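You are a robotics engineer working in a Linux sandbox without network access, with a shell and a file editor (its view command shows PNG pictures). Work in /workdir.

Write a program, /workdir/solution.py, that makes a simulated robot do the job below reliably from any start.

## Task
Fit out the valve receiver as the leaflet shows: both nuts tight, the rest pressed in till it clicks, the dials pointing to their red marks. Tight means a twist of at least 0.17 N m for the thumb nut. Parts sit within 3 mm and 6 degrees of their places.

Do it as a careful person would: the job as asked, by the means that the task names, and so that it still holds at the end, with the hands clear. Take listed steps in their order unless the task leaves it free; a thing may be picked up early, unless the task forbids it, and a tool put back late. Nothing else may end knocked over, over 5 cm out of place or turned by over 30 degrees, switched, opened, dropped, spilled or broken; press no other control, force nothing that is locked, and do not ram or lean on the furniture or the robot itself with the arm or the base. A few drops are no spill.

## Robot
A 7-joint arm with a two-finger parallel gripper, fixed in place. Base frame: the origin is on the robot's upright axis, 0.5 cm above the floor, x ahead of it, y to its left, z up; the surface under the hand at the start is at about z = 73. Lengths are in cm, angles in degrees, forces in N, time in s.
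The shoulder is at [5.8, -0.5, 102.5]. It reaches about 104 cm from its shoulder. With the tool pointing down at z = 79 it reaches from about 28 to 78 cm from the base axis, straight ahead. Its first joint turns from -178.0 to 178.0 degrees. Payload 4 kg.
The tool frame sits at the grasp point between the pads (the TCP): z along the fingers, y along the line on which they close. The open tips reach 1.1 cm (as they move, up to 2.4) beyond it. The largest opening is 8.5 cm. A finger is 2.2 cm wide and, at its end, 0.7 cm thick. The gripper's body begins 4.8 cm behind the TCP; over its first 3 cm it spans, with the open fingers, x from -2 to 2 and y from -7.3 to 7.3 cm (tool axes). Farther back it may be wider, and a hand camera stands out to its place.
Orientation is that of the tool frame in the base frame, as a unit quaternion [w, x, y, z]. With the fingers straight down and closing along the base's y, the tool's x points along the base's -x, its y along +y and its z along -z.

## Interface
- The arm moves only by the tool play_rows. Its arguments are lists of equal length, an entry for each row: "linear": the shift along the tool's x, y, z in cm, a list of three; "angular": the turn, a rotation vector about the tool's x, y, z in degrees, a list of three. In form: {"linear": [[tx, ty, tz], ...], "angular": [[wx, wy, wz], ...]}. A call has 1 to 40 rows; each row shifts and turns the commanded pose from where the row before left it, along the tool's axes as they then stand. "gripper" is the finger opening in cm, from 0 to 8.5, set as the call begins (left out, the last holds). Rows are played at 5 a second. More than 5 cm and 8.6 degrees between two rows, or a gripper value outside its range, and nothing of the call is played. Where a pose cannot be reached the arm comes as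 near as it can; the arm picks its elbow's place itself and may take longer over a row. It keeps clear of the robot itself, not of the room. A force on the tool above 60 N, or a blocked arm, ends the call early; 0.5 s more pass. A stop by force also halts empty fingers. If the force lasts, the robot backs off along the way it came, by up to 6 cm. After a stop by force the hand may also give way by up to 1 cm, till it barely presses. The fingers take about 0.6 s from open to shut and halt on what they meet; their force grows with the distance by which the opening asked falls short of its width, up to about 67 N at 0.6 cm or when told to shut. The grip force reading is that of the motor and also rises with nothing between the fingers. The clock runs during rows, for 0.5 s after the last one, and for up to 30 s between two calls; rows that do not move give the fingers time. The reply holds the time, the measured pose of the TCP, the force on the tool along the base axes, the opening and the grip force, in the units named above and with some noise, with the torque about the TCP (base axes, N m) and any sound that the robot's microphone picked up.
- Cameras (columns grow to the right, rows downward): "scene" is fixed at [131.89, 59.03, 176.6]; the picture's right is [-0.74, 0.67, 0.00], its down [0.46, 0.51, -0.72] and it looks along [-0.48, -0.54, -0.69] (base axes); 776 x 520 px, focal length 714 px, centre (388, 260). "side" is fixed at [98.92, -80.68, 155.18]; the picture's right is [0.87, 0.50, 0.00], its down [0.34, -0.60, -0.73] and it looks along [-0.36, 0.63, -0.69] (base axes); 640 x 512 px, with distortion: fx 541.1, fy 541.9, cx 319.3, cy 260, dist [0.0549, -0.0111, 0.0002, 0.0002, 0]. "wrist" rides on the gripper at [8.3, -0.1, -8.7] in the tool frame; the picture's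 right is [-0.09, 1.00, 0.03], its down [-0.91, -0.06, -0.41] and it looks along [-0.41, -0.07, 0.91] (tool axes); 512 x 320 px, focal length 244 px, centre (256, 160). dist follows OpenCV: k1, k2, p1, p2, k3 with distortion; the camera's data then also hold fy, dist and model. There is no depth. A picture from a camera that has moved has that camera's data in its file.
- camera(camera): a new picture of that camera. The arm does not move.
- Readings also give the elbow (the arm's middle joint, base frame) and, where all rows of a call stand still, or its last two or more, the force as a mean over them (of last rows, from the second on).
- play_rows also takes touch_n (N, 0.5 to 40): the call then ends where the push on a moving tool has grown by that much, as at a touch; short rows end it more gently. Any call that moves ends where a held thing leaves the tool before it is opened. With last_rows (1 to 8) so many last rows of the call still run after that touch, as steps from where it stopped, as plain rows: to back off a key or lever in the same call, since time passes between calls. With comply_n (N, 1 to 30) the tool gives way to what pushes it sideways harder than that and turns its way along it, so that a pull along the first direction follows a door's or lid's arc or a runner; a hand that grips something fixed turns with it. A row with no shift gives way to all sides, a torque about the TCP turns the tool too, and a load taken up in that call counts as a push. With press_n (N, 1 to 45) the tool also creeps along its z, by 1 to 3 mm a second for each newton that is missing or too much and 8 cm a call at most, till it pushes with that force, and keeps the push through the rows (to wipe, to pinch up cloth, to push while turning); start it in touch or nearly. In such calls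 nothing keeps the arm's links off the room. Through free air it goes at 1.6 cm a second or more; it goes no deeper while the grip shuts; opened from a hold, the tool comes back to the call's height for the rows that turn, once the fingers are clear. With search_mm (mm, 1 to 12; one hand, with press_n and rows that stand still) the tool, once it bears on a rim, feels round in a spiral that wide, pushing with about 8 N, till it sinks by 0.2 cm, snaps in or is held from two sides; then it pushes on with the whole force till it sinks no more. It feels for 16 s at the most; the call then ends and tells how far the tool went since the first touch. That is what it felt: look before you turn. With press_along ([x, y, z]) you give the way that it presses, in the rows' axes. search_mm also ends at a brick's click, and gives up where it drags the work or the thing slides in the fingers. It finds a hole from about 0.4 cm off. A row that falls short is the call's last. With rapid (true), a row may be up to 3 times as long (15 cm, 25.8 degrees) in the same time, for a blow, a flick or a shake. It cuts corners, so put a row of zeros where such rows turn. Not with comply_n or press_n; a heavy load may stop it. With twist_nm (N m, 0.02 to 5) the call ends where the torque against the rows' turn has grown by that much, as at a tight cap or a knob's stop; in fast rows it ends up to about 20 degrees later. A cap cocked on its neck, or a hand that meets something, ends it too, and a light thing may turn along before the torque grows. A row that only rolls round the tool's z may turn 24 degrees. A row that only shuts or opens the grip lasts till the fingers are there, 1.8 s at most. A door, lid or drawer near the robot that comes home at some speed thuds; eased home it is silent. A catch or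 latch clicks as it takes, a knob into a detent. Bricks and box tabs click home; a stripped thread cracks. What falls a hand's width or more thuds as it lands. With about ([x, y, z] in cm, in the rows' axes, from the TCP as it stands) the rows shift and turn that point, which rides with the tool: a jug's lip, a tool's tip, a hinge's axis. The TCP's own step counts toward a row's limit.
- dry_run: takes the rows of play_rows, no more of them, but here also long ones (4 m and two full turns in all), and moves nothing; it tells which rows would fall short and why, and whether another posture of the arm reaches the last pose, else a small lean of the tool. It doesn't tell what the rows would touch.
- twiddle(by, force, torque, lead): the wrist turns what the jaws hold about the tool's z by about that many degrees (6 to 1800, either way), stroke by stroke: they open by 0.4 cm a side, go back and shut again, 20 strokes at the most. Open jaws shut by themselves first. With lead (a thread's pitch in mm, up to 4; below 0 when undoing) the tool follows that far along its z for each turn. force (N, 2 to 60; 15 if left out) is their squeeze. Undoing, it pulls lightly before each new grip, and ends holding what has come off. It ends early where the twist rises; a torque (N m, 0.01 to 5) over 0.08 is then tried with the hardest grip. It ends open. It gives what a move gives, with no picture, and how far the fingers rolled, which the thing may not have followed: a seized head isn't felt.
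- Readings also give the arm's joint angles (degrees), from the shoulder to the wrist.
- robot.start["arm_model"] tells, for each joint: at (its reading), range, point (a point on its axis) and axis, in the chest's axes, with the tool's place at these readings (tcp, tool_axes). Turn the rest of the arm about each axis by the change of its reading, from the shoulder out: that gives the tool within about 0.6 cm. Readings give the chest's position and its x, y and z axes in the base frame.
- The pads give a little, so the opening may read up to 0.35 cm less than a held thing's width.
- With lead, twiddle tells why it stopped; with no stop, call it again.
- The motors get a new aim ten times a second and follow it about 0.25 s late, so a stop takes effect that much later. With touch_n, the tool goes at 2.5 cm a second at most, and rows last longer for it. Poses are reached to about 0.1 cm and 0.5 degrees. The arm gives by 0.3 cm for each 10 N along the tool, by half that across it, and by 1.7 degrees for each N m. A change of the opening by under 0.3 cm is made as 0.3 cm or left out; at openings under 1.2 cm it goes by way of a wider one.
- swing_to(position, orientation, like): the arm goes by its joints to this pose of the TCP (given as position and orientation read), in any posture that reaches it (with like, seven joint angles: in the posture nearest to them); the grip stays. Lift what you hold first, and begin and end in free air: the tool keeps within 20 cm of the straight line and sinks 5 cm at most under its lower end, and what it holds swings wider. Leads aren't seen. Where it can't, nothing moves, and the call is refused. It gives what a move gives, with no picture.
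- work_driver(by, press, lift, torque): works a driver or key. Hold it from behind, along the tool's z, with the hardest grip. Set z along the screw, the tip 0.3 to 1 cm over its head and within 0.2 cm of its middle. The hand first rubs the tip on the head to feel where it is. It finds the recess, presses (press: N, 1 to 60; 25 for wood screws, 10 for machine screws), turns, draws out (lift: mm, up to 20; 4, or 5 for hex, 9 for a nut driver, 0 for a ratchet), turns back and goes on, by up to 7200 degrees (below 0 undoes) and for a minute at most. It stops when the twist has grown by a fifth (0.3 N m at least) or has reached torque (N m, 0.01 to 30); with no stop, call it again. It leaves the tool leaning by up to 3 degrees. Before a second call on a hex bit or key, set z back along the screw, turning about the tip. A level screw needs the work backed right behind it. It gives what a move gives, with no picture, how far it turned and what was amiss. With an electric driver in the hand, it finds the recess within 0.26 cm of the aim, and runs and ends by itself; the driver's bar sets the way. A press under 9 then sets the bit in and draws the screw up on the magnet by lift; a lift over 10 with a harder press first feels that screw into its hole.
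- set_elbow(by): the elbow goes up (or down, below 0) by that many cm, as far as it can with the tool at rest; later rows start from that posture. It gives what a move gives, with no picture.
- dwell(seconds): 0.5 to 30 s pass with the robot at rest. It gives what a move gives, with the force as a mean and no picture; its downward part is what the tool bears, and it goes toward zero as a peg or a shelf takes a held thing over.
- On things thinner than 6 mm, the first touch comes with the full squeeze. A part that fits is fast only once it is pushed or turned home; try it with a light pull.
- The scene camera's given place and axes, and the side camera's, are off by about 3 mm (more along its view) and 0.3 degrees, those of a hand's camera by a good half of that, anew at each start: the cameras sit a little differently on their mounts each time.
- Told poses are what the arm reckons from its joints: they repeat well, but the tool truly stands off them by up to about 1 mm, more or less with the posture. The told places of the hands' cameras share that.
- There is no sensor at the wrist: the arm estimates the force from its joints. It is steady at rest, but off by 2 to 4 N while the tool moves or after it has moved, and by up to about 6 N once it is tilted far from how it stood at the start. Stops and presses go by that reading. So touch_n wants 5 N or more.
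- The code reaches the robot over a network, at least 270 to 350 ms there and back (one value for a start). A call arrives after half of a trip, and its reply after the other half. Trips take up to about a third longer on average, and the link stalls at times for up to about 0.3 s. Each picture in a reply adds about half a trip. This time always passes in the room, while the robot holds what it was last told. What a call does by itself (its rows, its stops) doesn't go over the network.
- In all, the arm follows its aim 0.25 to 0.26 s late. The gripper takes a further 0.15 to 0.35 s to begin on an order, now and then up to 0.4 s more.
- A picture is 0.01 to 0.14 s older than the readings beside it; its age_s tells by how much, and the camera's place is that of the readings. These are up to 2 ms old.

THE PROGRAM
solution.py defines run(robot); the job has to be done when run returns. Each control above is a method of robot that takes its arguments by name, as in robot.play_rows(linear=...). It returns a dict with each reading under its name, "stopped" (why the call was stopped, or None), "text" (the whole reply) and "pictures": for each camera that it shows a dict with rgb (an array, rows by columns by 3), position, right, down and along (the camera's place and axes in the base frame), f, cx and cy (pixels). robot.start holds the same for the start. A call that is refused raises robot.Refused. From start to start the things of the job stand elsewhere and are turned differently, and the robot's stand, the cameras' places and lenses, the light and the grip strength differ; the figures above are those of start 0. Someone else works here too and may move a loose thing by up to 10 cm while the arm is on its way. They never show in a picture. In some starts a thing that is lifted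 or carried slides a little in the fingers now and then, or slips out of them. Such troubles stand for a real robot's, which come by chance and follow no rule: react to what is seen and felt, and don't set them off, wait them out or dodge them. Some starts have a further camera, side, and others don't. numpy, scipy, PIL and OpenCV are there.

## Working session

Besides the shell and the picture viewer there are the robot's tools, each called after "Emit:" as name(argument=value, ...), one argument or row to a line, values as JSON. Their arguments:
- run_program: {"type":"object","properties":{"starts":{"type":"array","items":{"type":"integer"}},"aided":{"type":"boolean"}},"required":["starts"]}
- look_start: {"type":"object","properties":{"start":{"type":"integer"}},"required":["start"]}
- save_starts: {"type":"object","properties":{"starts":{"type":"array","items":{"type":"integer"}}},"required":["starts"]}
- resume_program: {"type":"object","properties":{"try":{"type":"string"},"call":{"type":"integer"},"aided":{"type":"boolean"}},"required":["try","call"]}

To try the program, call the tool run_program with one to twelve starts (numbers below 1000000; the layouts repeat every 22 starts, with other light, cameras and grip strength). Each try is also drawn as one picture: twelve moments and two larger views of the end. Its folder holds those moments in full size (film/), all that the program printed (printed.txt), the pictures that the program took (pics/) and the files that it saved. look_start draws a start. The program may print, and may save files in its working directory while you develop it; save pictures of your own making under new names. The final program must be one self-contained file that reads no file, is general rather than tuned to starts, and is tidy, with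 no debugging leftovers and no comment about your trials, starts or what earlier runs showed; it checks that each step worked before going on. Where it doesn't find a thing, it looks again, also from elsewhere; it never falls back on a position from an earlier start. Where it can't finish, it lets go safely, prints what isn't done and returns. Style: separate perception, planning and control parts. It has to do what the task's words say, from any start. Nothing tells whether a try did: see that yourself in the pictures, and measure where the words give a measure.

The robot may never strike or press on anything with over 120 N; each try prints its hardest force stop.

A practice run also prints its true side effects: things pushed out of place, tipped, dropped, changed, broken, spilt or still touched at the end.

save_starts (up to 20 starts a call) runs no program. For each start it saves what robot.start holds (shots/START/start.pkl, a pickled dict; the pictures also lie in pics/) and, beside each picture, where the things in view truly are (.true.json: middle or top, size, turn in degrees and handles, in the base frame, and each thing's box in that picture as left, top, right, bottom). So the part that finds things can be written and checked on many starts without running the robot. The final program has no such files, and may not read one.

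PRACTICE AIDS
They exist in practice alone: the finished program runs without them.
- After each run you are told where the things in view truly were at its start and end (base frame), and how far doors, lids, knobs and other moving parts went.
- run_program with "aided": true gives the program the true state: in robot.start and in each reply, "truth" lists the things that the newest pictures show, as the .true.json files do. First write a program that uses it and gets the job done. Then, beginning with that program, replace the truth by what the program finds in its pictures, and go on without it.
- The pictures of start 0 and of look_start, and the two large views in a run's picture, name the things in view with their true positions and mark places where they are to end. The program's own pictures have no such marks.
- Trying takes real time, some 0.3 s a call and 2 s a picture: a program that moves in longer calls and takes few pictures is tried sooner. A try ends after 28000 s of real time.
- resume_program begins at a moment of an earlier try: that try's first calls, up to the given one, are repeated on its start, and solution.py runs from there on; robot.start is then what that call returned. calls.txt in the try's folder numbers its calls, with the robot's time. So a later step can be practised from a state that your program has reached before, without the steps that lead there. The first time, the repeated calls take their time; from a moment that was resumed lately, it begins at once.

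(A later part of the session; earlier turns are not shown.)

View /workdir/tmp/a.png

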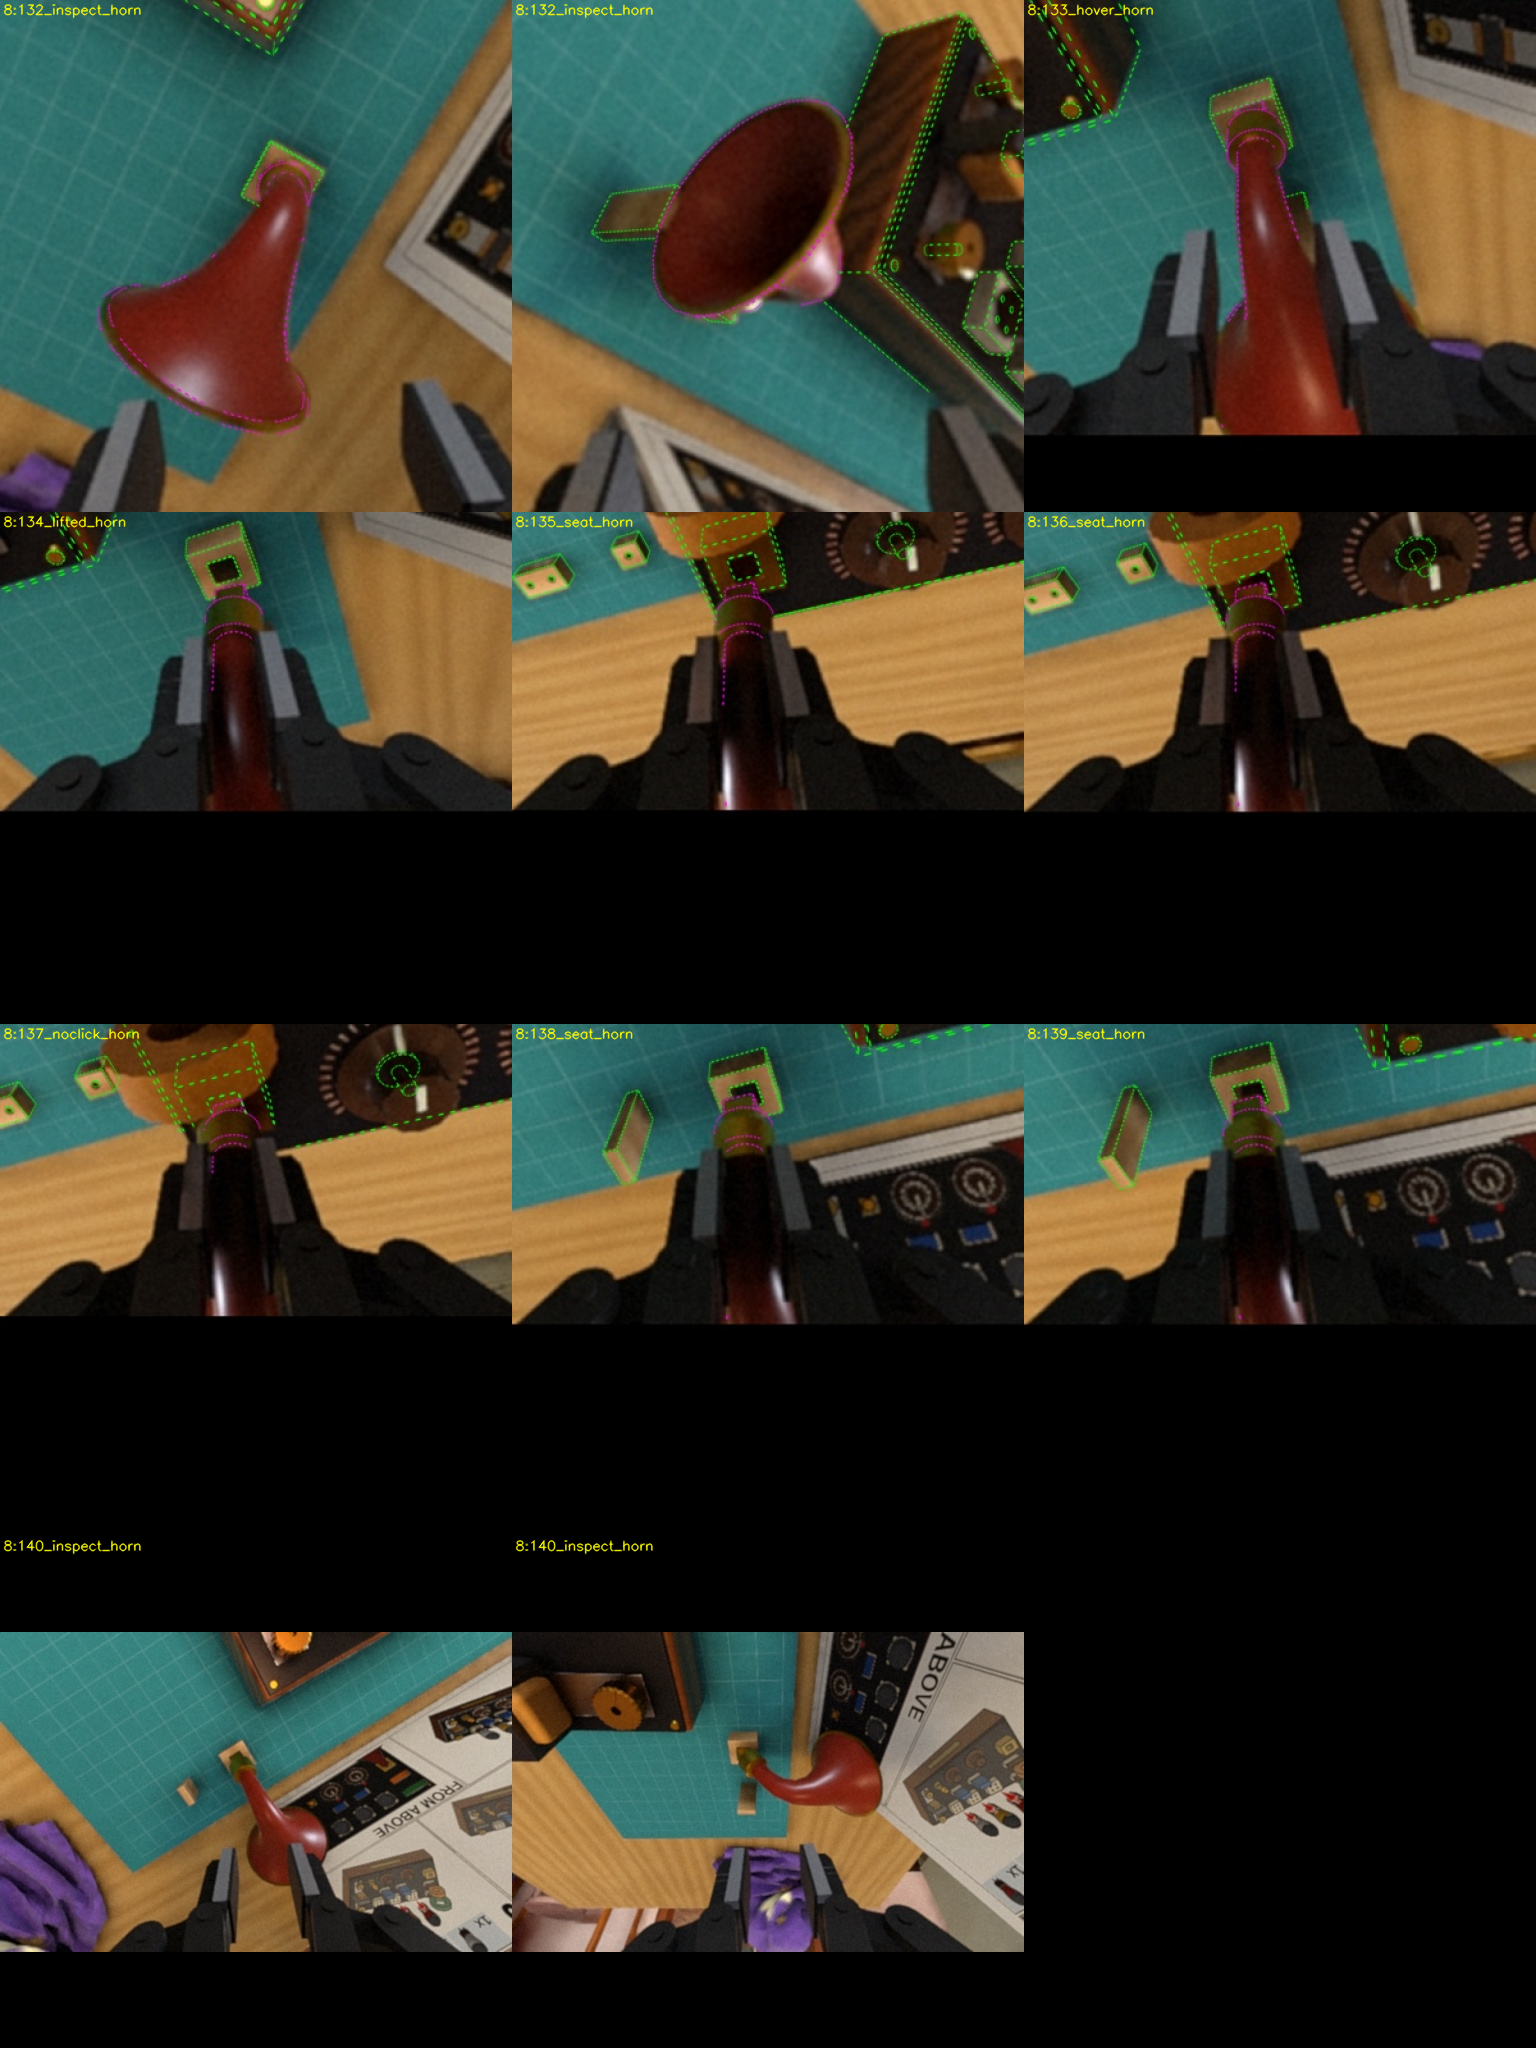

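```bash
cd /workdir && sed -n '1581,1670p' runs/018_start8/log.txt | awk '/^seating/{f=1} f' | head -50 | cut -c1-250
```

```text
seating 2.4 lean 13.0
   . 1149 2756.5 play_ {'n': 7, 'd': [-3.71, -0.04, -17.61]} p [57.09, 30.28, 102.49] F [0.7, 1.1, 0.4] T [-0.25, 0.17, 0.02] g 1.58 97.0 q [27, 35, 2, 63, -11, 75, -128] 
   . 1150 2771.8 swing {} p [69.74, 0.95, 93.0] F [-0.1, -0.7, 0.4] T [0.02, 0.07, 0.08] g 1.58 97.2 q [3, 42, -3, 67, 10, 60, 156] 
   . 1151 2773.9 play_ {'n': 4, 'd': [0.64, 0.1, 2.94], 'touch_n': 12} p [69.71, 0.85, 89.99] F [0.1, -1.5, -1.2] T [0.14, 0.12, 0.21] g 1.58 97.0 q [2, 44, -3, 70, 11, 56, 156] 
hold q -0.00 [ 0.    0.06 -0.  ] [-2.19  1.28  0.65] other -0.01 [-0.28 -0.01 -0.22] [-0.48  0.45  0.34] 
cabinet [ 0.01  0.01 -0.16] [ 0.22  0.55 -0.14] support 0.52 share 0.20
d135_seat_horn q 0.00 true-est [ 0.06 -0.01 -0.27] tilt 1/1 yaw 89.0/-1
   . 1153 2776.1 play_ {'n': 3, 'd': [0.22, 0.06, 1.18]} p [69.73, 0.8, 88.74] F [-0.3, -0.4, 0.6] T [0.06, 0.16, 0.04] g 1.58 96.7 q [2, 44, -3, 71, 11, 54, 156] 
hold q 0.02 [0.04 0.03 0.02] [-1.44  1.41  0.75] other -0.00 [ 0.08 -0.08  0.  ] [-6.7   0.45 -7.52] 
cabinet [-0.   -0.02  0.02] [0.12 0.03 0.04] support 0.46 share 0.17
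d136_seat_horn q 0.02 true-est [ 0.07 -0.05 -0.34] tilt 1/1 yaw 89.0/-1
   . 1155 2778.1 play_ {'n': 1, 'd': [0.06, 0.04, 0.46]} p [69.79, 0.81, 88.44] F [1.8, -1.0, 2.2] T [-0.18, 0.39, 0.01] g 1.48 96.7 q [1, 44, -4, 72, 10, 53, 156] 
   . 1156 2781.3 play_ {'n': 17, 'd': [0.45, 0.04, 1.84], 'touch_n': 11} p [70.11, 0.74, 88.35] F [0.3, -1.9, 1.5] T [0.06, 0.18, 0.13] g 1.48 96.7 q [1, 44, -4, 72, 11, 52, 156] {'stopped': 'stopped in row 12: the force on the tool changed by as muc
   . 1157 2785.9 play_ {'n': 18, 'd': [0.1, -0.03, -0.03], 'press_n': 14} p [70.2, 0.71, 87.81] F [-1.32, -0.78, 13.06] T [0.07, 0.03, -0.09] g 1.48 96.5 q [1, 44, -4, 74, 11, 49, 154] 
poke [0. 0. 0.] [0.42 0.03 0.34] [ 0.61  0.03 -0.17] elev 50
pressed 12 [0. 0. 0.] [-0.1  -1.05 -0.34] [-1.62  1.12 11.56] lead [-0.11 -0.    0.   -0.   -0.   -0.  ]
   . 1158 2787.9 play_ {'n': 6, 'd': [0.04, -0.01, -0.01], 'press_n': 20} p [70.2, 0.72, 87.79] F [-3.59, -1.21, 19.44] T [0.03, 0.07, 0.01] g 1.48 97.1 q [1, 44, -4, 74, 12, 49, 154] 
pressed 20 [ 0.02  0.01 -0.01] [-0.14 -1.27 -0.22] [-3.89  0.69 17.94] lead [-0.16 -0.    0.   -0.   -0.   -0.  ]
   . 1159 2790.0 play_ {'n': 6, 'd': [0.19, -0.05, -0.05], 'press_n': 30} p [70.27, 0.73, 87.86] F [-10.13, -0.24, 30.19] T [-0.28, -0.61, 0.12] g 1.48 97.1 q [1, 45, -4, 72, 11, 51, 155] 
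pressed 30 [-0.03  0.02  0.03] [-0.08  0.11 -0.26] [-10.43   1.66  28.69] lead [-0.36  0.    0.    0.21  1.91  0.01]
   . 1160 2792.0 play_ {'n': 6, 'd': [0.28, -0.08, -0.07], 'press_n': 40} p [70.31, 0.76, 87.63] F [-6.04, -0.42, 37.82] T [-0.23, -0.25, 0.19] g 1.48 96.6 q [1, 45, -4, 72, 11, 50, 155] 
pressed 40 [ 0.05  0.06 -0.2 ] [-0.02 -0.24 -0.12] [-6.34  1.48 36.32] lead [-0.66  0.01  0.01  0.38  2.41  0.01]
   . 1161 2794.1 play_ {'n': 6, 'd': [0.22, -0.1, -0.06], 'press_n': 45} p [70.29, 0.81, 87.43] F [-4.8, 0.6, 43.49] T [-0.3, -0.26, 0.16] g 1.48 96.5 q [1, 45, -4, 73, 12, 50, 155] 
pressed 45 [ 0.05  0.12 -0.39] [ 0.04 -0.48  0.12] [-5.1   2.5  41.99] lead [-0.91 -0.03  0.01  0.44  2.98  0.01]
pressed 45 [ 0.05  0.12 -0.39] [ 0.04 -0.48  0.12] [-5.1   2.5  41.99] lead [-0.91 -0.03  0.01  0.44  2.98  0.01]
   . 1162 2796.3 play_ {'n': 7, 'd': [0.08, 0.01, 0.31]} p [70.31, 0.84, 87.14] F [-3.13, 1.54, 43.26] T [-0.51, -0.22, 0.16] g 1.48 96.9 q [1, 46, -4, 73, 12, 50, 155] 
pressed 55 [ 0.06  0.14 -0.68] [-0.06 -0.35  0.11] [-3.43  3.44 41.76] lead [-0.91 -0.03  0.01  0.44  2.98  0.01]
   . 1163 2798.4 play_ {'n': 6, 'd': [-0.78, 0.24, 0.2], 'press_n': 3} p [70.28, 0.82, 87.14] F [2.96, 0.06, 5.51] T [0.08, 0.12, 0.17] g 1.48 96.6 q [1, 45, -5, 73, 12, 50, 155] 
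NO CLICK [ 0.01  0.13 -0.69] [ 0.07 -0.12  0.24]
eased [0.61 0.01 0.32] [-0.11 -1.01  0.15]
hold q -0.01 [-0.09  0.   -0.06] [-0.27 -5.04  0.21] other 0.00 [-0.21  0.   -0.18] [0.02 0.1  0.09] 
cabinet [0.06 0.03 0.  ] [ 0.01 -0.1   0.08] support 0.49 share 0.12
noclick misfit [ 0.89 -0.08  0.43] [-1.   -5.86  0.08]
d137_noclick_horn q 0.00 true-est [ 0.39 -0.   -0.16] tilt 10/5 yaw 90.0/-1
   . 1165 2801.2 play_ {'n': 6, 'd': [-0.74, -0.08, -2.91]} p [70.12, 0.71, 89.9] F [0.9, 0.0, 0.1] T [-0.1, 0.32, 0.04] g 1.48 96.5 q [0, 44, -6, 71, 11, 54, 155] 
laying 0.6   [57.47 31.57 76.31] [0. 0. 1.]
   . 1166 2804.0 play_ {'n': 2, 'd': [-0.68, -0.06, -2.92]} p [70.17, 0.71, 92.81] F [0.9, -2.5, -0.8] T [0.26, 0.11, 0.09] g 1.48 96.3 q [0, 42, -6, 68, 12, 59, 156] 
   . 1167 2815.0 swing {} p [58.52, 31.36, 102.16] F [1.7, -1.9, -0.4] T [0.26, 0.14, -0.01] g 1.44 96.9 q [28, 51, 0, 32, -7, 102, -41] 
   . 1168 2823.1 play_ {'n': 19, 'd': [2.57, 0.63, 17.81], 'touch_n': 12} p [58.57, 31.33, 84.05] F [0.2, -0.1, 0.9] T [-0.01, 0.15, 0.04] g 1.44 96.7 q [27, 56, 0, 56, -7, 74, -38] 
hold q -0.01 [-0.   -0.06 -0.01] [0.37 1.17 0.47] other 0.03 [-0.25 -0.02 -0.21] [ 1.49  2.03 -0.4 ] 
board [-0.05  0.02 -0.04] support 0.57
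d138_seat_horn q -0.00 true-est [-0.31  0.05 -0.  ] tilt 17/6 yaw -90.0/-179
   . 1170 2825.3 play_ {'n': 3, 'd': [0.18, 0.09, 1.0]} p [58.51, 31.19, 83.15] F [1.3, -0.3, 0.0] T [0.08, 0.2, 0.0] g 1.44 96.7 q [25, 61, -1, 48, -9, 82, -36] 
hold q -0.04 [ 0.   -0.02  0.01] [ 1.61 -0.26 -0.1 ] other -0.00 [ 0.33 -0.    0.24] [1.04 3.53 0.25] 
board [-0.03 -0.   -0.  ] support 0.55
d139_seat_horn q -0.02 true-est [-0.31  0.11  0.02] tilt 11/2 yaw -89.0/-178
   . 1172 2827.3 play_ {'n': 2, 'd': [0.1, -0.14, 0.62]} p [58.62, 31.37, 82.4] F [1.1, -0.4, 1.2] T [-0.13, 0.1, 0.08] g 1.44 96.6 q [26, 61, 0, 47, -8, 82, -38] 
   . 1173 2831.4 play_ {'n': 17, 'd': [0.24, 0.05, 1.59], 'touch_n': 11} p [58.44, 31.37, 81.84] F [1.2, -0.6, 1.3] T [0.03, 0.17, 0.07] g 1.44 97.0 q [27, 61, 0, 49, -8, 80, -38] {'stopped': 'stopped in row 16: the force on the tool changed by as mu
poke [0. 0. 0.] [ 0.03 -0.01 -0.45] [ 0.03 -0.01 -0.45] elev 49
NO CLICK [0. 0. 0.] [0. 0. 0.]
```

```bash
cd /workdir && cat src/40_perception.py
```

```text
# ======================================================================================
# Perception: the things on the bench
# ======================================================================================

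NOMINAL_TABLE = 73.0
GONE, FOUND, CLEAR = 0.15, 0.35, 0.6


@dataclass(eq=False)
class Part:
    kind: Kind
    shape: Shape
    seat: tuple
    pose: Pose = None
    quality: float = 0.0
    last_seen: np.ndarray = None
    seated: bool = False
    home: bool = False
    done: bool = False
    effort: int = 0
    presses: int = 0
    trouble: str = "it is not fast in its place"
    tried: list = field(default_factory=list)    # tool poses at which it has been handled without getting it seated

    @property
    def middle(self):
        return self.pose(self.shape.middle)

    @property
    def depth(self):
        return self.kind.depth * self.shape.scale

    def settle(self, home):
        """Notes whether a press has brought it home; a nut or a dial is then still to be turned."""
        self.seated = self.home = home
        self.done = home and self.kind not in (NUT, DIAL)


def level_grid(centre, half, step):
    ticks = [np.arange(-h, h + step / 2, step) for h in np.broadcast_to(half, 2)]
    x, y = np.meshgrid(*ticks, indexing="ij")
    return np.dstack([x, y, 0 * x]) + centre


def vote_map(views, material, grid, known=(), within=None):
    """The vote for a material, from -1 to 1, at each point of a grid. Near views count most, known bodies not at all."""
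    total, count = 0.0, 0.0
    for view in views:
        cells = view.cells(view.project(grid))
        weight = view.uncovered(known, within)[cells] * unit(view.camera.t - grid)[..., 2] ** 4
        total = total + view.vote(material)[cells] / 100 * weight
        count = count + weight
    return (total - 0.02) / (count + 0.02)


def peaks(values, grid, radius):
    """The strengths and grid points of blobs of about this radius."""
    cells = radius / norm((grid[0, 1] - grid[0, 0])[:2])
    blobs = cv2.GaussianBlur(values, (0, 0), 0.5 * cells) - 0.8 * cv2.GaussianBlur(values, (0, 0), 1.5 * cells)
    tops = (blobs >= cv2.dilate(blobs, np.ones((2 * int(cells) + 1,) * 2))) & (blobs > 0.04)
    return list(zip(blobs[tops], grid[tops]))


def strongest(finds, apart, count):
    """The points of the strongest finds, no two closer on the table than apart."""
    points = []
    for _, point in sorted(finds, key=lambda find: -find[0]):
        if len(points) < count and all(norm((point - other)[:2]) > apart for other in points):
            points.append(point)
    return points


def spun(shape, middle, rest=np.eye(3), step=15):
    """Poses of a shape with its middle at a point, turned all the way round."""
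    return [Pose(R @ rest, middle) @ Pose(t=-shape.middle) for R in turn(np.outer(np.arange(0, 360, step), Z))]


def spot_board(views):
    """The board's rough pose (either way round) from its colour, or None."""
    grid = level_grid((20, 0, NOMINAL_TABLE + 1.3), 95, 1.0)
    teal = (vote_map(views, "teal", grid) > 0).astype(np.uint8)
    teal = cv2.morphologyEx(teal, cv2.MORPH_OPEN, np.ones((3, 3)))
    groups = cv2.connectedComponents(cv2.dilate(teal, np.ones((35, 35))))[1] * teal
    if teal.sum() < 250:
        return None
    points = grid[groups == 1 + np.argmax(np.bincount(groups.ravel())[1:])]
    (x, y), (width, depth), angle = cv2.minAreaRect(points[:, :2].astype(np.float32))
    return Pose(turn(Z * (angle + 90 * (width < depth))), (x, y, grid[0, 0, 2]))


def quality(shape, pose, views, screens=()):
    """How well the views bear out a shape at a pose: about 1 for a clear find, about 0 for nothing."""
    total = weight = 0.0
    for view in views:
        tracing = Tracing(shape, pose, view, screens)
        if len(tracing.points) > 5:
            colours = rough_scores(shape, pose.R[None], pose(shape.middle)[None], [view])[0, 0]
            total += tracing.share * (1.2 * tracing.evidence(pose) + 0.3 * colours + 0.4 * tracing.contrast(pose))
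            weight += tracing.share
    return total / max(weight + 0.1, 1.0)


@dataclass
class Hold:
    """How a part sits in the hand: its pose and the pinch's middle in the tool frame."""
    pose: Pose
    contact: np.ndarray
    width: float
    cost: float
    expected: Pose = None


def squeezed(part, hold):
    """The pose in the hand into which the closing pads bring a part; None if they get no firm hold of it."""
    closing, scale = hold.pose.R[1], part.shape.scale
    gaps = [norm(hold.pose(pinch.point * scale) - hold.contact) for pinch in part.kind.pinches]
    lines = [(pinch, side * axis) for pinch, gap in zip(part.kind.pinches, gaps) if gap == min(gaps)
             for axis in pinch.axes or [unit(closing * [1, 1, 0])] for side in (1, -1)]
    pinch, axis = max(lines, key=lambda line: line[1] @ closing)
    if angle_between(axis, closing) > 25 or np.isinf(pinch.cost):
        return None
    pose = hold.pose.turned(turn_onto(hold.pose.R @ axis, Y), hold.contact)
    return pose.shifted(-Y * pose(pinch.point * scale)[1])


def refit_hold(part, hold, view):
    """Measures how a part sits in the hand; returns the quality of the fit and whether the part has slid."""
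    def fitted(start, slide, tip):
        along = unit(start.axis * [1, 0, 1] + Z * 1e-6)
        frame = Pose(np.c_[np.cross(Y, along), Y, along], hold.contact)
        doubt = [slide, 0.05, slide, 1.5, tip, 0.01 if part.kind.is_round else 1.5, 0.015]
        fit = fit_edges(part.shape, start, views, doubt, frame=frame)
        eye = views[0].camera.t
        as_seen = Pose(fit.pose.R, eye + (fit.pose.t - eye) / fit.growth)
        return quality(part.shape, as_seen, views) - 0.002 * angle_between(fit.pose.axis, hold.expected.axis), fit.pose

    views = [view.from_tool()]
    mark, hold.pose = fitted(hold.expected, 0.06, 3)
    across_sight = unit(np.cross(Y, hold.contact - views[0].camera.t))
    others = [fitted(hold.expected.shifted(across_sight * slide), 0.08, 3) for slide in (-0.7, -0.35, 0.35, 0.7)]
    if mark < CLEAR:
        others += [fitted(hold.expected.turned(turn(Y * tip), hold.contact), 0.08, 5) for tip in (-36, -24, -12, 12, 24, 36)]
    if max(mark, *(other_mark for other_mark, _ in others)) < FOUND:
        others += [fitted(fit_roughly(part.shape, [hold.pose], views, [0.5, 0.05, 0.5], [spread, 25, spread])[1], 0.3, 8)
                   for spread in (2, 15)]
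    other_mark, other = max(others, key=first)
    slid = other_mark > max(mark + 0.2, FOUND)
    change = hold.pose @ hold.expected.inverse; far = other @ hold.expected.inverse  #dbg
    log('hold q %.2f' % mark, change(hold.contact) - hold.contact, turn_vector(change.R), 'other %.2f' % other_mark, far(hold.contact) - hold.contact, turn_vector(far.R), 'SLID' * bool(slid))  #dbg
    if slid:
        mark, hold.pose, hold.expected = other_mark, other, other
    part.pose = view.tool @ hold.pose
    return mark, slid


def follow(shape, pose, views, near, tilt, screens):
    """Fits a large thing that may have been pushed a little, with the most care near a point."""
    def fitted(start, reaches):
        return fit_edges(shape, start, views, [0.2, 0.2, 0.1, tilt, tilt, 0.5], reaches, screens, Pose(t=near))

    fit = fitted(pose, (6, 5, 4, 3, 2, 1.5))
    if fit.support < 0.36:
        starts = [pose.shifted(level(angle) * 0.6) for angle in range(0, 360, 60)]
        starts += [pose.turned(turn(Z * angle), near) for angle in (-12, -8, -4, 4, 8, 12)]
        other = max((fitted(start, (12, 9, 6, 4, 3, 2, 1.5)) for start in starts), key=lambda fit: fit.support)
        if other.support > fit.support + 0.03:
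            return other
    return fit


class Bench:
    """Where everything on the table is."""

    def __init__(self):
        self.scale, self.table = 1.0, NOMINAL_TABLE
        self.board = self.cabinet = self.leaflet = None
        self.board_shape = self.holder_shape = self.cabinet_shape = self.table_outline = None
        self.leaflet_shape = Shape(leaflet_solids(), spacing=1.2)
        self.cloth = np.empty((0, 3))
        self.parts = []
        self.headroom = 28    # how high over the table there may be things that are not yet known

    def place(self, frame, seat):
        return frame @ Pose(turn(Z * seat[3]), np.array(seat[:3]) * self.scale)

    def holders(self, kind):
        """The poses in which a kind of part can stand in the holders on the board."""
        turns = range(0, 360, 90) if kind is HORN else [0]
        return [self.place(self.board, (*seat, angle)) for kinds, seat in HOLDERS if kind in kinds for angle in turns]

    def holder_at(self, kind, pose):
        """The holder in which a part with this pose stands, or None."""
        return next((holder for holder in self.holders(kind) if norm(pose.t - holder.t) < 0.5 and pose.axis[2] > 0.98), None)

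    def base(self, point):
        return self.cabinet if self.over_cabinet(point) else self.board

    def ground(self, points):
        """The height of the table or the board under each point."""
        on_board = (np.abs(self.board.inverse(points))[..., :2] < self.board_shape.bounds[1, :2]).all(-1)
        return np.where(on_board, self.board.t[2], self.table)

    def safe_ground(self, points):
        return np.full(points.shape[:-1], self.table + self.headroom) if self.headroom else self.ground(points)

    def on_table(self, points):
        sides = ConvexHull(self.table_outline[:, :2]).equations
        return (points[..., :2] @ sides[:, :2].T + sides[:, 2] < 0).all(-1)

    def over_cabinet(self, points, margin=0.0):
        return (np.abs(self.cabinet.inverse(points))[..., :2] < self.cabinet_shape.bounds[1, :2] + margin).all(-1)

    def screens(self, but=None, near=None):
        """The bodies that may hide something (near a point) from a camera."""
        return [(self.cabinet_shape, self.cabinet), (self.leaflet_shape, self.leaflet)] + [
            (part.shape, part.pose) for part in self.parts if part.pose and part is not but
            and (near is None or 1.0 < norm(part.middle - near) < part.shape.radius + 6)]

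    @property
    def lost(self):
        return [part for part in self.parts if not part.pose]

    def neighbours(self, part, gap):
        """The loose parts near a part, the nearest first."""
        gaps = {other: norm(other.middle - part.middle) - other.shape.radius
                for other in self.parts if other is not part and other.pose and not other.seated}
        return sorted((other for other in gaps if gaps[other] < gap), key=gaps.get)

    def without(self, parts):
        bench = copy(self)
        bench.parts = [part for part in self.parts if part not in parts]
        return bench

    def obstacles(self, but=None):
        """Points on all that the arm has to keep clear of."""
        bodies = [(self.holder_shape, self.board)] + self.screens(but)
        cloth = [self.cloth + shift for shift in product((-0.4, 0.4), (-0.4, 0.4), [1])]
        return np.vstack([pose(shape.cloud) for shape, pose in bodies if pose] + cloth)

    def find_board(self, views):
        """Finds the board, and with it the table's height and the size of the whole kit."""
        rough = spot_board(views)
        if rough is None:
            return False
        best = None
        for scale, half_turn in product((0.93, 0.97, 1.01), (0, 180)):
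            shape = Shape(board_solids(), scale, 0.9)
            pose = rough @ Pose(turn(Z * half_turn))
            for reaches in ((20, 14, 10, 7), (5, 3, 2, 1.5)):
                fit = fit_edges(shape, pose, views, [3, 3, 1, 0.01, 0.01, 3, 0.03], reaches)
                pose, scale = fit.pose, scale * fit.growth
                shape = Shape(board_solids(), scale, 0.9)
            if best is None or fit.support > best[0]:
                best = fit.support, pose, scale
        support, self.board, scale = best
        self.set_scale(scale)
        return support > 0.25

    def set_scale(self, scale):
        self.scale, self.table = scale, self.board.t[2] - 0.8 * scale
        self.board_shape = Shape(board_solids(), self.scale, 0.5)
        self.holder_shape = Shape(board_solids()[1:], self.scale)
        self.cabinet_shape = Shape(cabinet_solids(), self.scale, 0.5)
        shapes = {kind: Shape(kind.solids, self.scale) for step in STEPS for kind, _ in step}
        self.parts = [Part(kind, shapes[kind], seat) for step in STEPS for kind, seat in step]

    def find_leaflet(self, views):
        """The leaflet stands along the board's edge."""
        beside = self.board @ Pose(t=(0, 13, self.table - self.board.t[2]))
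        _, moved = fit_roughly(self.leaflet_shape, [beside], views, [3, 3, 0], [0, 0, 6])
        fits = [fit_edges(self.leaflet_shape, pose, views, [2, 2, 0.01, 0.01, 0.01, 3], (6, 4, 3, 2), frame=pose)
                for pose in (beside, moved)]
        self.leaflet = max(fits, key=lambda fit: fit.support).pose

    def find_cloth(self, views):
        """Points that fill the space where all views show purple cloth."""
        plan = self.board(level_grid((0, 0, 0), (80, 40), 1.5)).reshape(-1, 3)
        plan = plan[vote_map(views, "purple", plan) > -0.2]
        points = np.vstack([plan + Z * height for height in np.arange(0, 12, 1.5)])
        self.cloth = points[vote_map(views, "purple", points) > 0.3] if len(plan) > 20 else points[:0]

    def find_cabinet(self, views):
        """Finds the black panel with the white sockets."""
        def fitted(pose):
            return fit_edges(shape, pose, seen, [1, 1, 1, 3, 3, 5], (6, 4, 3, 2, 1.5))

        shape = self.cabinet_shape
        grid = level_grid((*self.board.t[:2], self.board.t[2] + 5.4 * self.scale), 55, 1.5)
        black = vote_map(views, "black", grid, [(self.leaflet_shape, self.leaflet)], self.table_outline)
        for point in strongest(peaks(black, grid, 10), 8, 4) + [grid.mean((0, 1))]:
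            seen = self.views_of(point, views, [])
            seeds = np.array_split(spun(shape, point + Z * shape.middle[2], step=10), 6)
            best = max((fitted(fit_roughly(shape, group, seen, [3, 3, 0.3], [1, 1, 10])[1]) for group in seeds),
                       key=lambda fit: fit.support)
            best = max((fitted(self.place(best.pose, (slip, 0, 0, angle))) for slip in (-5.5, 0, 5.5) for angle in (0, 180)),
                       key=lambda fit: fit.support)
            fitted_parts = [(part.shape, self.place(best.pose, part.seat)) for part in self.parts if part.seated]
            log('cabinet q', quality(shape, best.pose, seen, fitted_parts))  #dbg
            if quality(shape, best.pose, seen, fitted_parts) > 0.85 - 0.015 * len(fitted_parts):
                self.move_cabinet(best.pose)
                return True
        return False

    def views_of(self, point, views, screens, count=3):
        """The nearest views that show a point well."""
        around = point + 1.2 * np.array([X, Y, -X, -Y])
        clear = [view for view in views if view.shows(around).all() and not any(
            shape.hides(pose.inverse(point[None] + Z), pose.inverse(view.camera.t))[0] for shape, pose in screens)]
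        return sorted(clear, key=lambda view: norm(view.camera.t - point))[:count]

    def floor(self, points):
        return np.where(self.over_cabinet(points), self.cabinet.t[2], self.ground(points))

    def oddness(self, part, pose):
        """A penalty for a pose in which the part would float, sink into the bench or stand on edge."""
        points = pose(part.shape.vertices)
        clearance = (points[:, 2] - (self.floor if self.over_cabinet(points).all() else self.ground)(points)).min()
        ups = [R[2] for R in turn(np.array([0 * Z, *part.kind.rests]))]
        if part.kind.period == 180:
            lean = min(angle_between(np.abs(pose.R[2]), np.abs(up)) for up in ups)
        else:
            lean = min(abs(angle_between(pose.axis, Z) - angle_between(up, Z)) for up in ups)
        return max(0.8 * (-0.3 - clearance), 0.3 * (clearance - 0.6), 0) + min((lean / 80) ** 2, 0.15)

    def resting(self, part, cue):
        """The ways in which a part may rest on level ground with one material's middle over the origin."""
        points, labels, names = part.shape.patches
        key = points[labels == names.index(cue)].mean(0)
        return [Pose(rest, -rest @ key - Z * ((part.shape.vertices - key) @ rest[2]).min())
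                for rest in turn(np.array([0 * Z, *part.kind.rests]))], key

    def fitted(self, part, pose, views, screens=(), reaches=(3, 2, 1.5), tilt=5):
        """The (quality, pose) of a part after its edges are fitted."""
        pose = fit_edges(part.shape, pose, views, [0.3] * 3 + [tilt, tilt, 5], reaches, screens,
                         Pose(t=pose(part.shape.middle))).pose
        return quality(part.shape, pose, views, screens) - self.oddness(part, pose), pose

    def sharpen(self, part, pose, views, screens):
        """The best (quality, pose) among a pose, tipped versions of it and those that look much the same.

        A pose in which the part stands or lies flat is taken if it is nearly as good.
        """
        def best_of(poses, tilt=5):
            return max((self.fitted(part, pose, views, screens, (4, 3, 2, 1.5, 1.2), tilt) for pose in poses), key=first)

        body = part.shape.solids[0].bounds.mean(0)
        _, pose = best_of([pose] + [pose.turned(turn(level(a) * 14), pose(body)) for a in (0, 120, 240)])
        twins = [pose @ Pose().turned(turn(vector), body) for vector in part.kind.twins]
        if len(twins) > 3:
            twins.sort(key=lambda twin: -quality(part.shape, twin, views))
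        mark, pose = best_of([pose] + twins[:3])
        up = max((pose.R @ axis for axis in ([Z, Y, -Y] if part.kind.period == 180 else [Z])), key=lambda axis: axis[2])
        if angle_between(up, Z) < 25:
            flat_mark, flat = best_of([pose.turned(turn_onto(up, Z), pose(body))], 0.01)
            if flat_mark > mark - 0.05:
                return max(mark, flat_mark), flat
        return mark, pose

    def tumbled(self, part, middle, views, screens):
        """The best (quality, pose) of a part near a point, however it is turned."""
        seeds = [Pose(R, middle) @ Pose(t=-part.shape.middle) for R in Rotation.random(1200, 0).as_matrix()]
        poses = [fit_roughly(part.shape, group, views, [0.15 * part.shape.radius] * 3, [12] * 3)[1]
                 for group in np.array_split(seeds, 60)]
        finds = sorted((self.fitted(part, pose, views, screens) for pose in poses), key=first)
        return max((self.sharpen(part, pose, views, screens) for _, pose in finds[-4:]), key=first)

    def candidates(self, part, views, cue, point):
        """The (quality, pose, views) of a part for each way in which it may rest at a point."""
        seen = self.views_of(point, views, self.screens(part, point))
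        for rest in self.resting(part, cue)[0] if seen else []:
            seeds = [Pose(R, (*point[:2], self.floor(point))) @ rest for R in turn(np.outer(range(0, 360, 10), Z))]
            score, pose = fit_roughly(part.shape, seeds, seen, np.array([0.2, 0.2, 0.1]) * part.shape.radius,
                                      [7, 7, 15], give_up=0.05)
            if score > 0.2:
                yield *self.fitted(part, pose, seen), seen

    def in_holders(self, part, views, centre, radius):
        """The (quality, pose, views) of a part for each holder near a point in which it may stand."""
        for pose in self.holders(part.kind):
            middle = pose(part.shape.middle)
            if norm((middle - centre)[:2]) < radius and (seen := self.views_of(middle, views, self.screens(part, middle))):
                yield *self.fitted(part, pose, seen), seen

    def is_free(self, part, pose):
        """Whether a part could be at a pose without being inside something else."""
        points = pose(part.shape.skin(0.5)[0])
        points = points[points[:, 2] > points[:, 2].min() + 0.4]
        return not any(shape.holds(placed.inverse(points), margin).mean() > 0.3 for shape, placed, margin in [
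            (self.holder_shape, self.board, 0.15), *[(*body, 0.3) for body in self.screens(part)]])

    def places(self, part, cue, views, grid, count):
        """Where over a grid of points, on the table or on the cabinet, one of the part's materials shows."""
        x, y, _ = np.moveaxis(self.leaflet.inverse(grid), -1, 0)
        on_cabinet = grid[0, 0, 2] > self.table + 3
        open_table = (self.over_cabinet(grid) == on_cabinet) & ((np.abs(x) > 21) | (y < 0.5)) & (
            cv2.blur(vote_map(views, "purple", grid + Z), (5, 5)) < -0.2)
        rests, key = self.resting(part, cue)
        known = self.screens()[int(on_cabinet):] + [(self.holder_shape, self.board)] * (cue in ("amber", "brass", "yellow"))
        finds = []
        for height in {round(rest(key)[2] + 0.5 + extra) for rest, extra in [(rests[0], 1), *product(rests, [0])]}:
            votes = np.maximum(vote_map(views, cue, grid + Z * height, known, self.table_outline), -0.2) + 0.2
            finds += peaks(votes * open_table, grid + Z * height, min(0.55 * part.shape.radius, 2.2))
        return strongest(finds, 1.5, count)

    def find_parts(self, parts, views, centre, half, on_cabinet=False):
        """Looks for these parts round a point, the large ones first and the clearest finds first."""
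        height = self.cabinet.t[2] - 0.4 if on_cabinet else self.table + 0.4
        grid = Pose(self.board.R, (*centre[:2], height))(level_grid((0, 0, 0), half, 0.5))
        for part in parts:
            part.pose, part.quality = None, 0.0
        tried = {}
        for size, needed in ((3.5, CLEAR), (2.5, CLEAR), (0, CLEAR), (2.5, FOUND), (0, FOUND)):
            wanted = [part for part in parts if part.pose is None and part.shape.radius > size * self.scale]
            finds = []
            for kind, part in {part.kind: part for part in wanted}.items():
                finds += [(kind, *find) for find in self.in_holders(part, views, centre, norm(np.ones(2) * half))]
                for cue in kind.cues:
                    for point in self.places(part, cue, views, grid, 4 if needed == CLEAR else 12):
                        if (kind, cue, *point) not in tried:
                            tried[kind, cue, *point] = list(self.candidates(part, views, cue, point))
                        finds += [(kind, *find) for find in tried[kind, cue, *point]]
            for kind, mark, pose, seen in sorted(finds, key=lambda find: -find[1]):
                part = next((part for part in wanted if part.kind is kind and part.pose is None), None)
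                if part and mark > needed - 0.15 and self.is_free(part, pose):
                    mark, pose = self.sharpen(part, pose, seen, self.screens(part, pose(part.shape.middle)))
                    if mark > needed:
                        part.pose, part.quality = pose, mark

    def find_table(self, views):
        """The outline of the wood round the board."""
        grid = Pose(self.board.R, (*self.board.t[:2], self.table))(level_grid((0, 0, 0), (70, 45), 1.0))
        wood = sum(np.pad(view.table / 50 - 1, 1)[view.cells(view.project(grid))] * view.shows(grid) for view in views)
        beside_board = (np.abs(self.board.inverse(grid))[..., :2] < self.board_shape.bounds[1, :2] + 5).all(-1)
        areas = cv2.connectedComponents(cv2.morphologyEx(((wood > 0) | beside_board).astype(np.uint8),
                                                         cv2.MORPH_OPEN, np.ones((3, 3))))[1]
        inside = grid[areas == areas[70, 45]]
        self.table_outline = inside[ConvexHull(inside[:, :2]).vertices]

    def find_fixtures(self, views):
        """Finds all but the parts."""
        if not self.find_board(views):
            return False
        self.find_table(views)
        self.find_leaflet(views)
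        self.find_cloth(views)
        if not self.find_cabinet(views):
            return False
        self.headroom = 14
        return True

    def refit(self, part, views):
        """Finds a part anew in close views of the place where it was, and its neighbours with it."""
        part.last_seen = middle = part.middle
        for other in self.neighbours(part, 6):
            screens = self.screens(other, other.middle)
            if len(self.views_of(other.middle, views, screens)) > 1:
                other.last_seen = other.middle
                other.quality, pose = self.sharpen(other, other.pose, views, screens)
                log('neighbour', other.kind.name, '%.2f' % other.quality)  #dbg
                other.pose = pose if other.quality > GONE else None
        mark, pose = self.sharpen(part, part.pose, views, self.screens(part, middle))
        self.find_parts([part], views, middle, 4 if mark > CLEAR else 14, self.over_cabinet(middle))
        log('refit %.2f search %.2f' % (mark, part.quality))  #dbg
        if mark > max(part.quality, FOUND):
            part.pose, part.quality = pose, mark
        if part.quality < 0.9:
            mark, pose = self.tumbled(part, part.middle if part.pose else middle, views, self.screens(part, middle))
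            log('tumbled %.2f' % mark)  #dbg
            if mark > max(part.quality + 0.03, FOUND) and self.is_free(part, pose):
                part.pose, part.quality = pose, mark
        self.find_parts([other for other in self.lost if other is not part], views, middle, 12)
        if part.pose and part.kind in VALVES:
            if socket := self.holder_at(part.kind, part.pose) or norm(self.misfit(part).t[:2]) < 0.3 and self.seat(part):
                part.pose = Pose(turn_onto(socket.axis, part.pose.axis) @ socket.R, part.pose.t)
            else:
                part.pose = fit_roll(part.shape, part.pose, views)

    def confirm(self, part, view):
        """Corrects a part's pose by a last view from the hand over it; False if it is no longer there."""
        screens = self.screens(part, part.middle)
        part.pose = fit_edges(part.shape, part.pose, [view], [0.1, 0.1, 0.02, 0.3, 0.3, 0.5, 0.015],
                              screens=screens, frame=Pose(t=part.middle)).pose
        return quality(part.shape, part.pose, [view], screens) > GONE

    def refit_board(self, views, near):
        fit = follow(self.board_shape, self.board, views, near, 0.001, self.screens())
        log('board', (fit.pose @ self.board.inverse)(near) - near, 'support %.2f' % fit.support)  #dbg
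        if fit.support > 0.2:
            self.board, self.table = fit.pose, fit.pose.t[2] - 0.8 * self.scale

    def refit_cabinet(self, views, near):
        """Measures the cabinet anew, with the most care near a point; False if the views show that it is not there."""
        screens = [(part.shape, part.pose) for part in self.parts if part.pose and self.over_cabinet(part.middle, 3)]
        share = max(Tracing(self.cabinet_shape, self.cabinet, view, screens).share for view in views)
        if share < (0.05 if self.over_cabinet(near) else 0.25):
            return True
        fit = follow(self.cabinet_shape, self.cabinet, views, near, 0.2, screens)
        change = fit.pose @ self.cabinet.inverse  #dbg
        log('cabinet', change(near) - near, turn_vector(change.R), 'support %.2f share %.2f' % (fit.support, share))  #dbg
        if fit.support > 0.2:
            self.move_cabinet(fit.pose)
        return fit.support > 0.2 or share < 0.2

    def seat(self, part):
        return self.place(self.cabinet, part.seat)

    def misfit(self, part):
        """A part's pose relative to its seat."""
        return self.seat(part).inverse @ part.pose

    def is_in_seat(self, part):
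        misfit = self.misfit(part)
        return norm(misfit.t[:2]) < 0.3 and abs(misfit.t[2]) < 0.75 * part.depth and angle_between(misfit.axis, Z) < 10

    def move_cabinet(self, pose):
        self.cabinet = pose
        for part in self.parts:
            if part.seated:
                part.pose = self.place(pose, part.seat)
```

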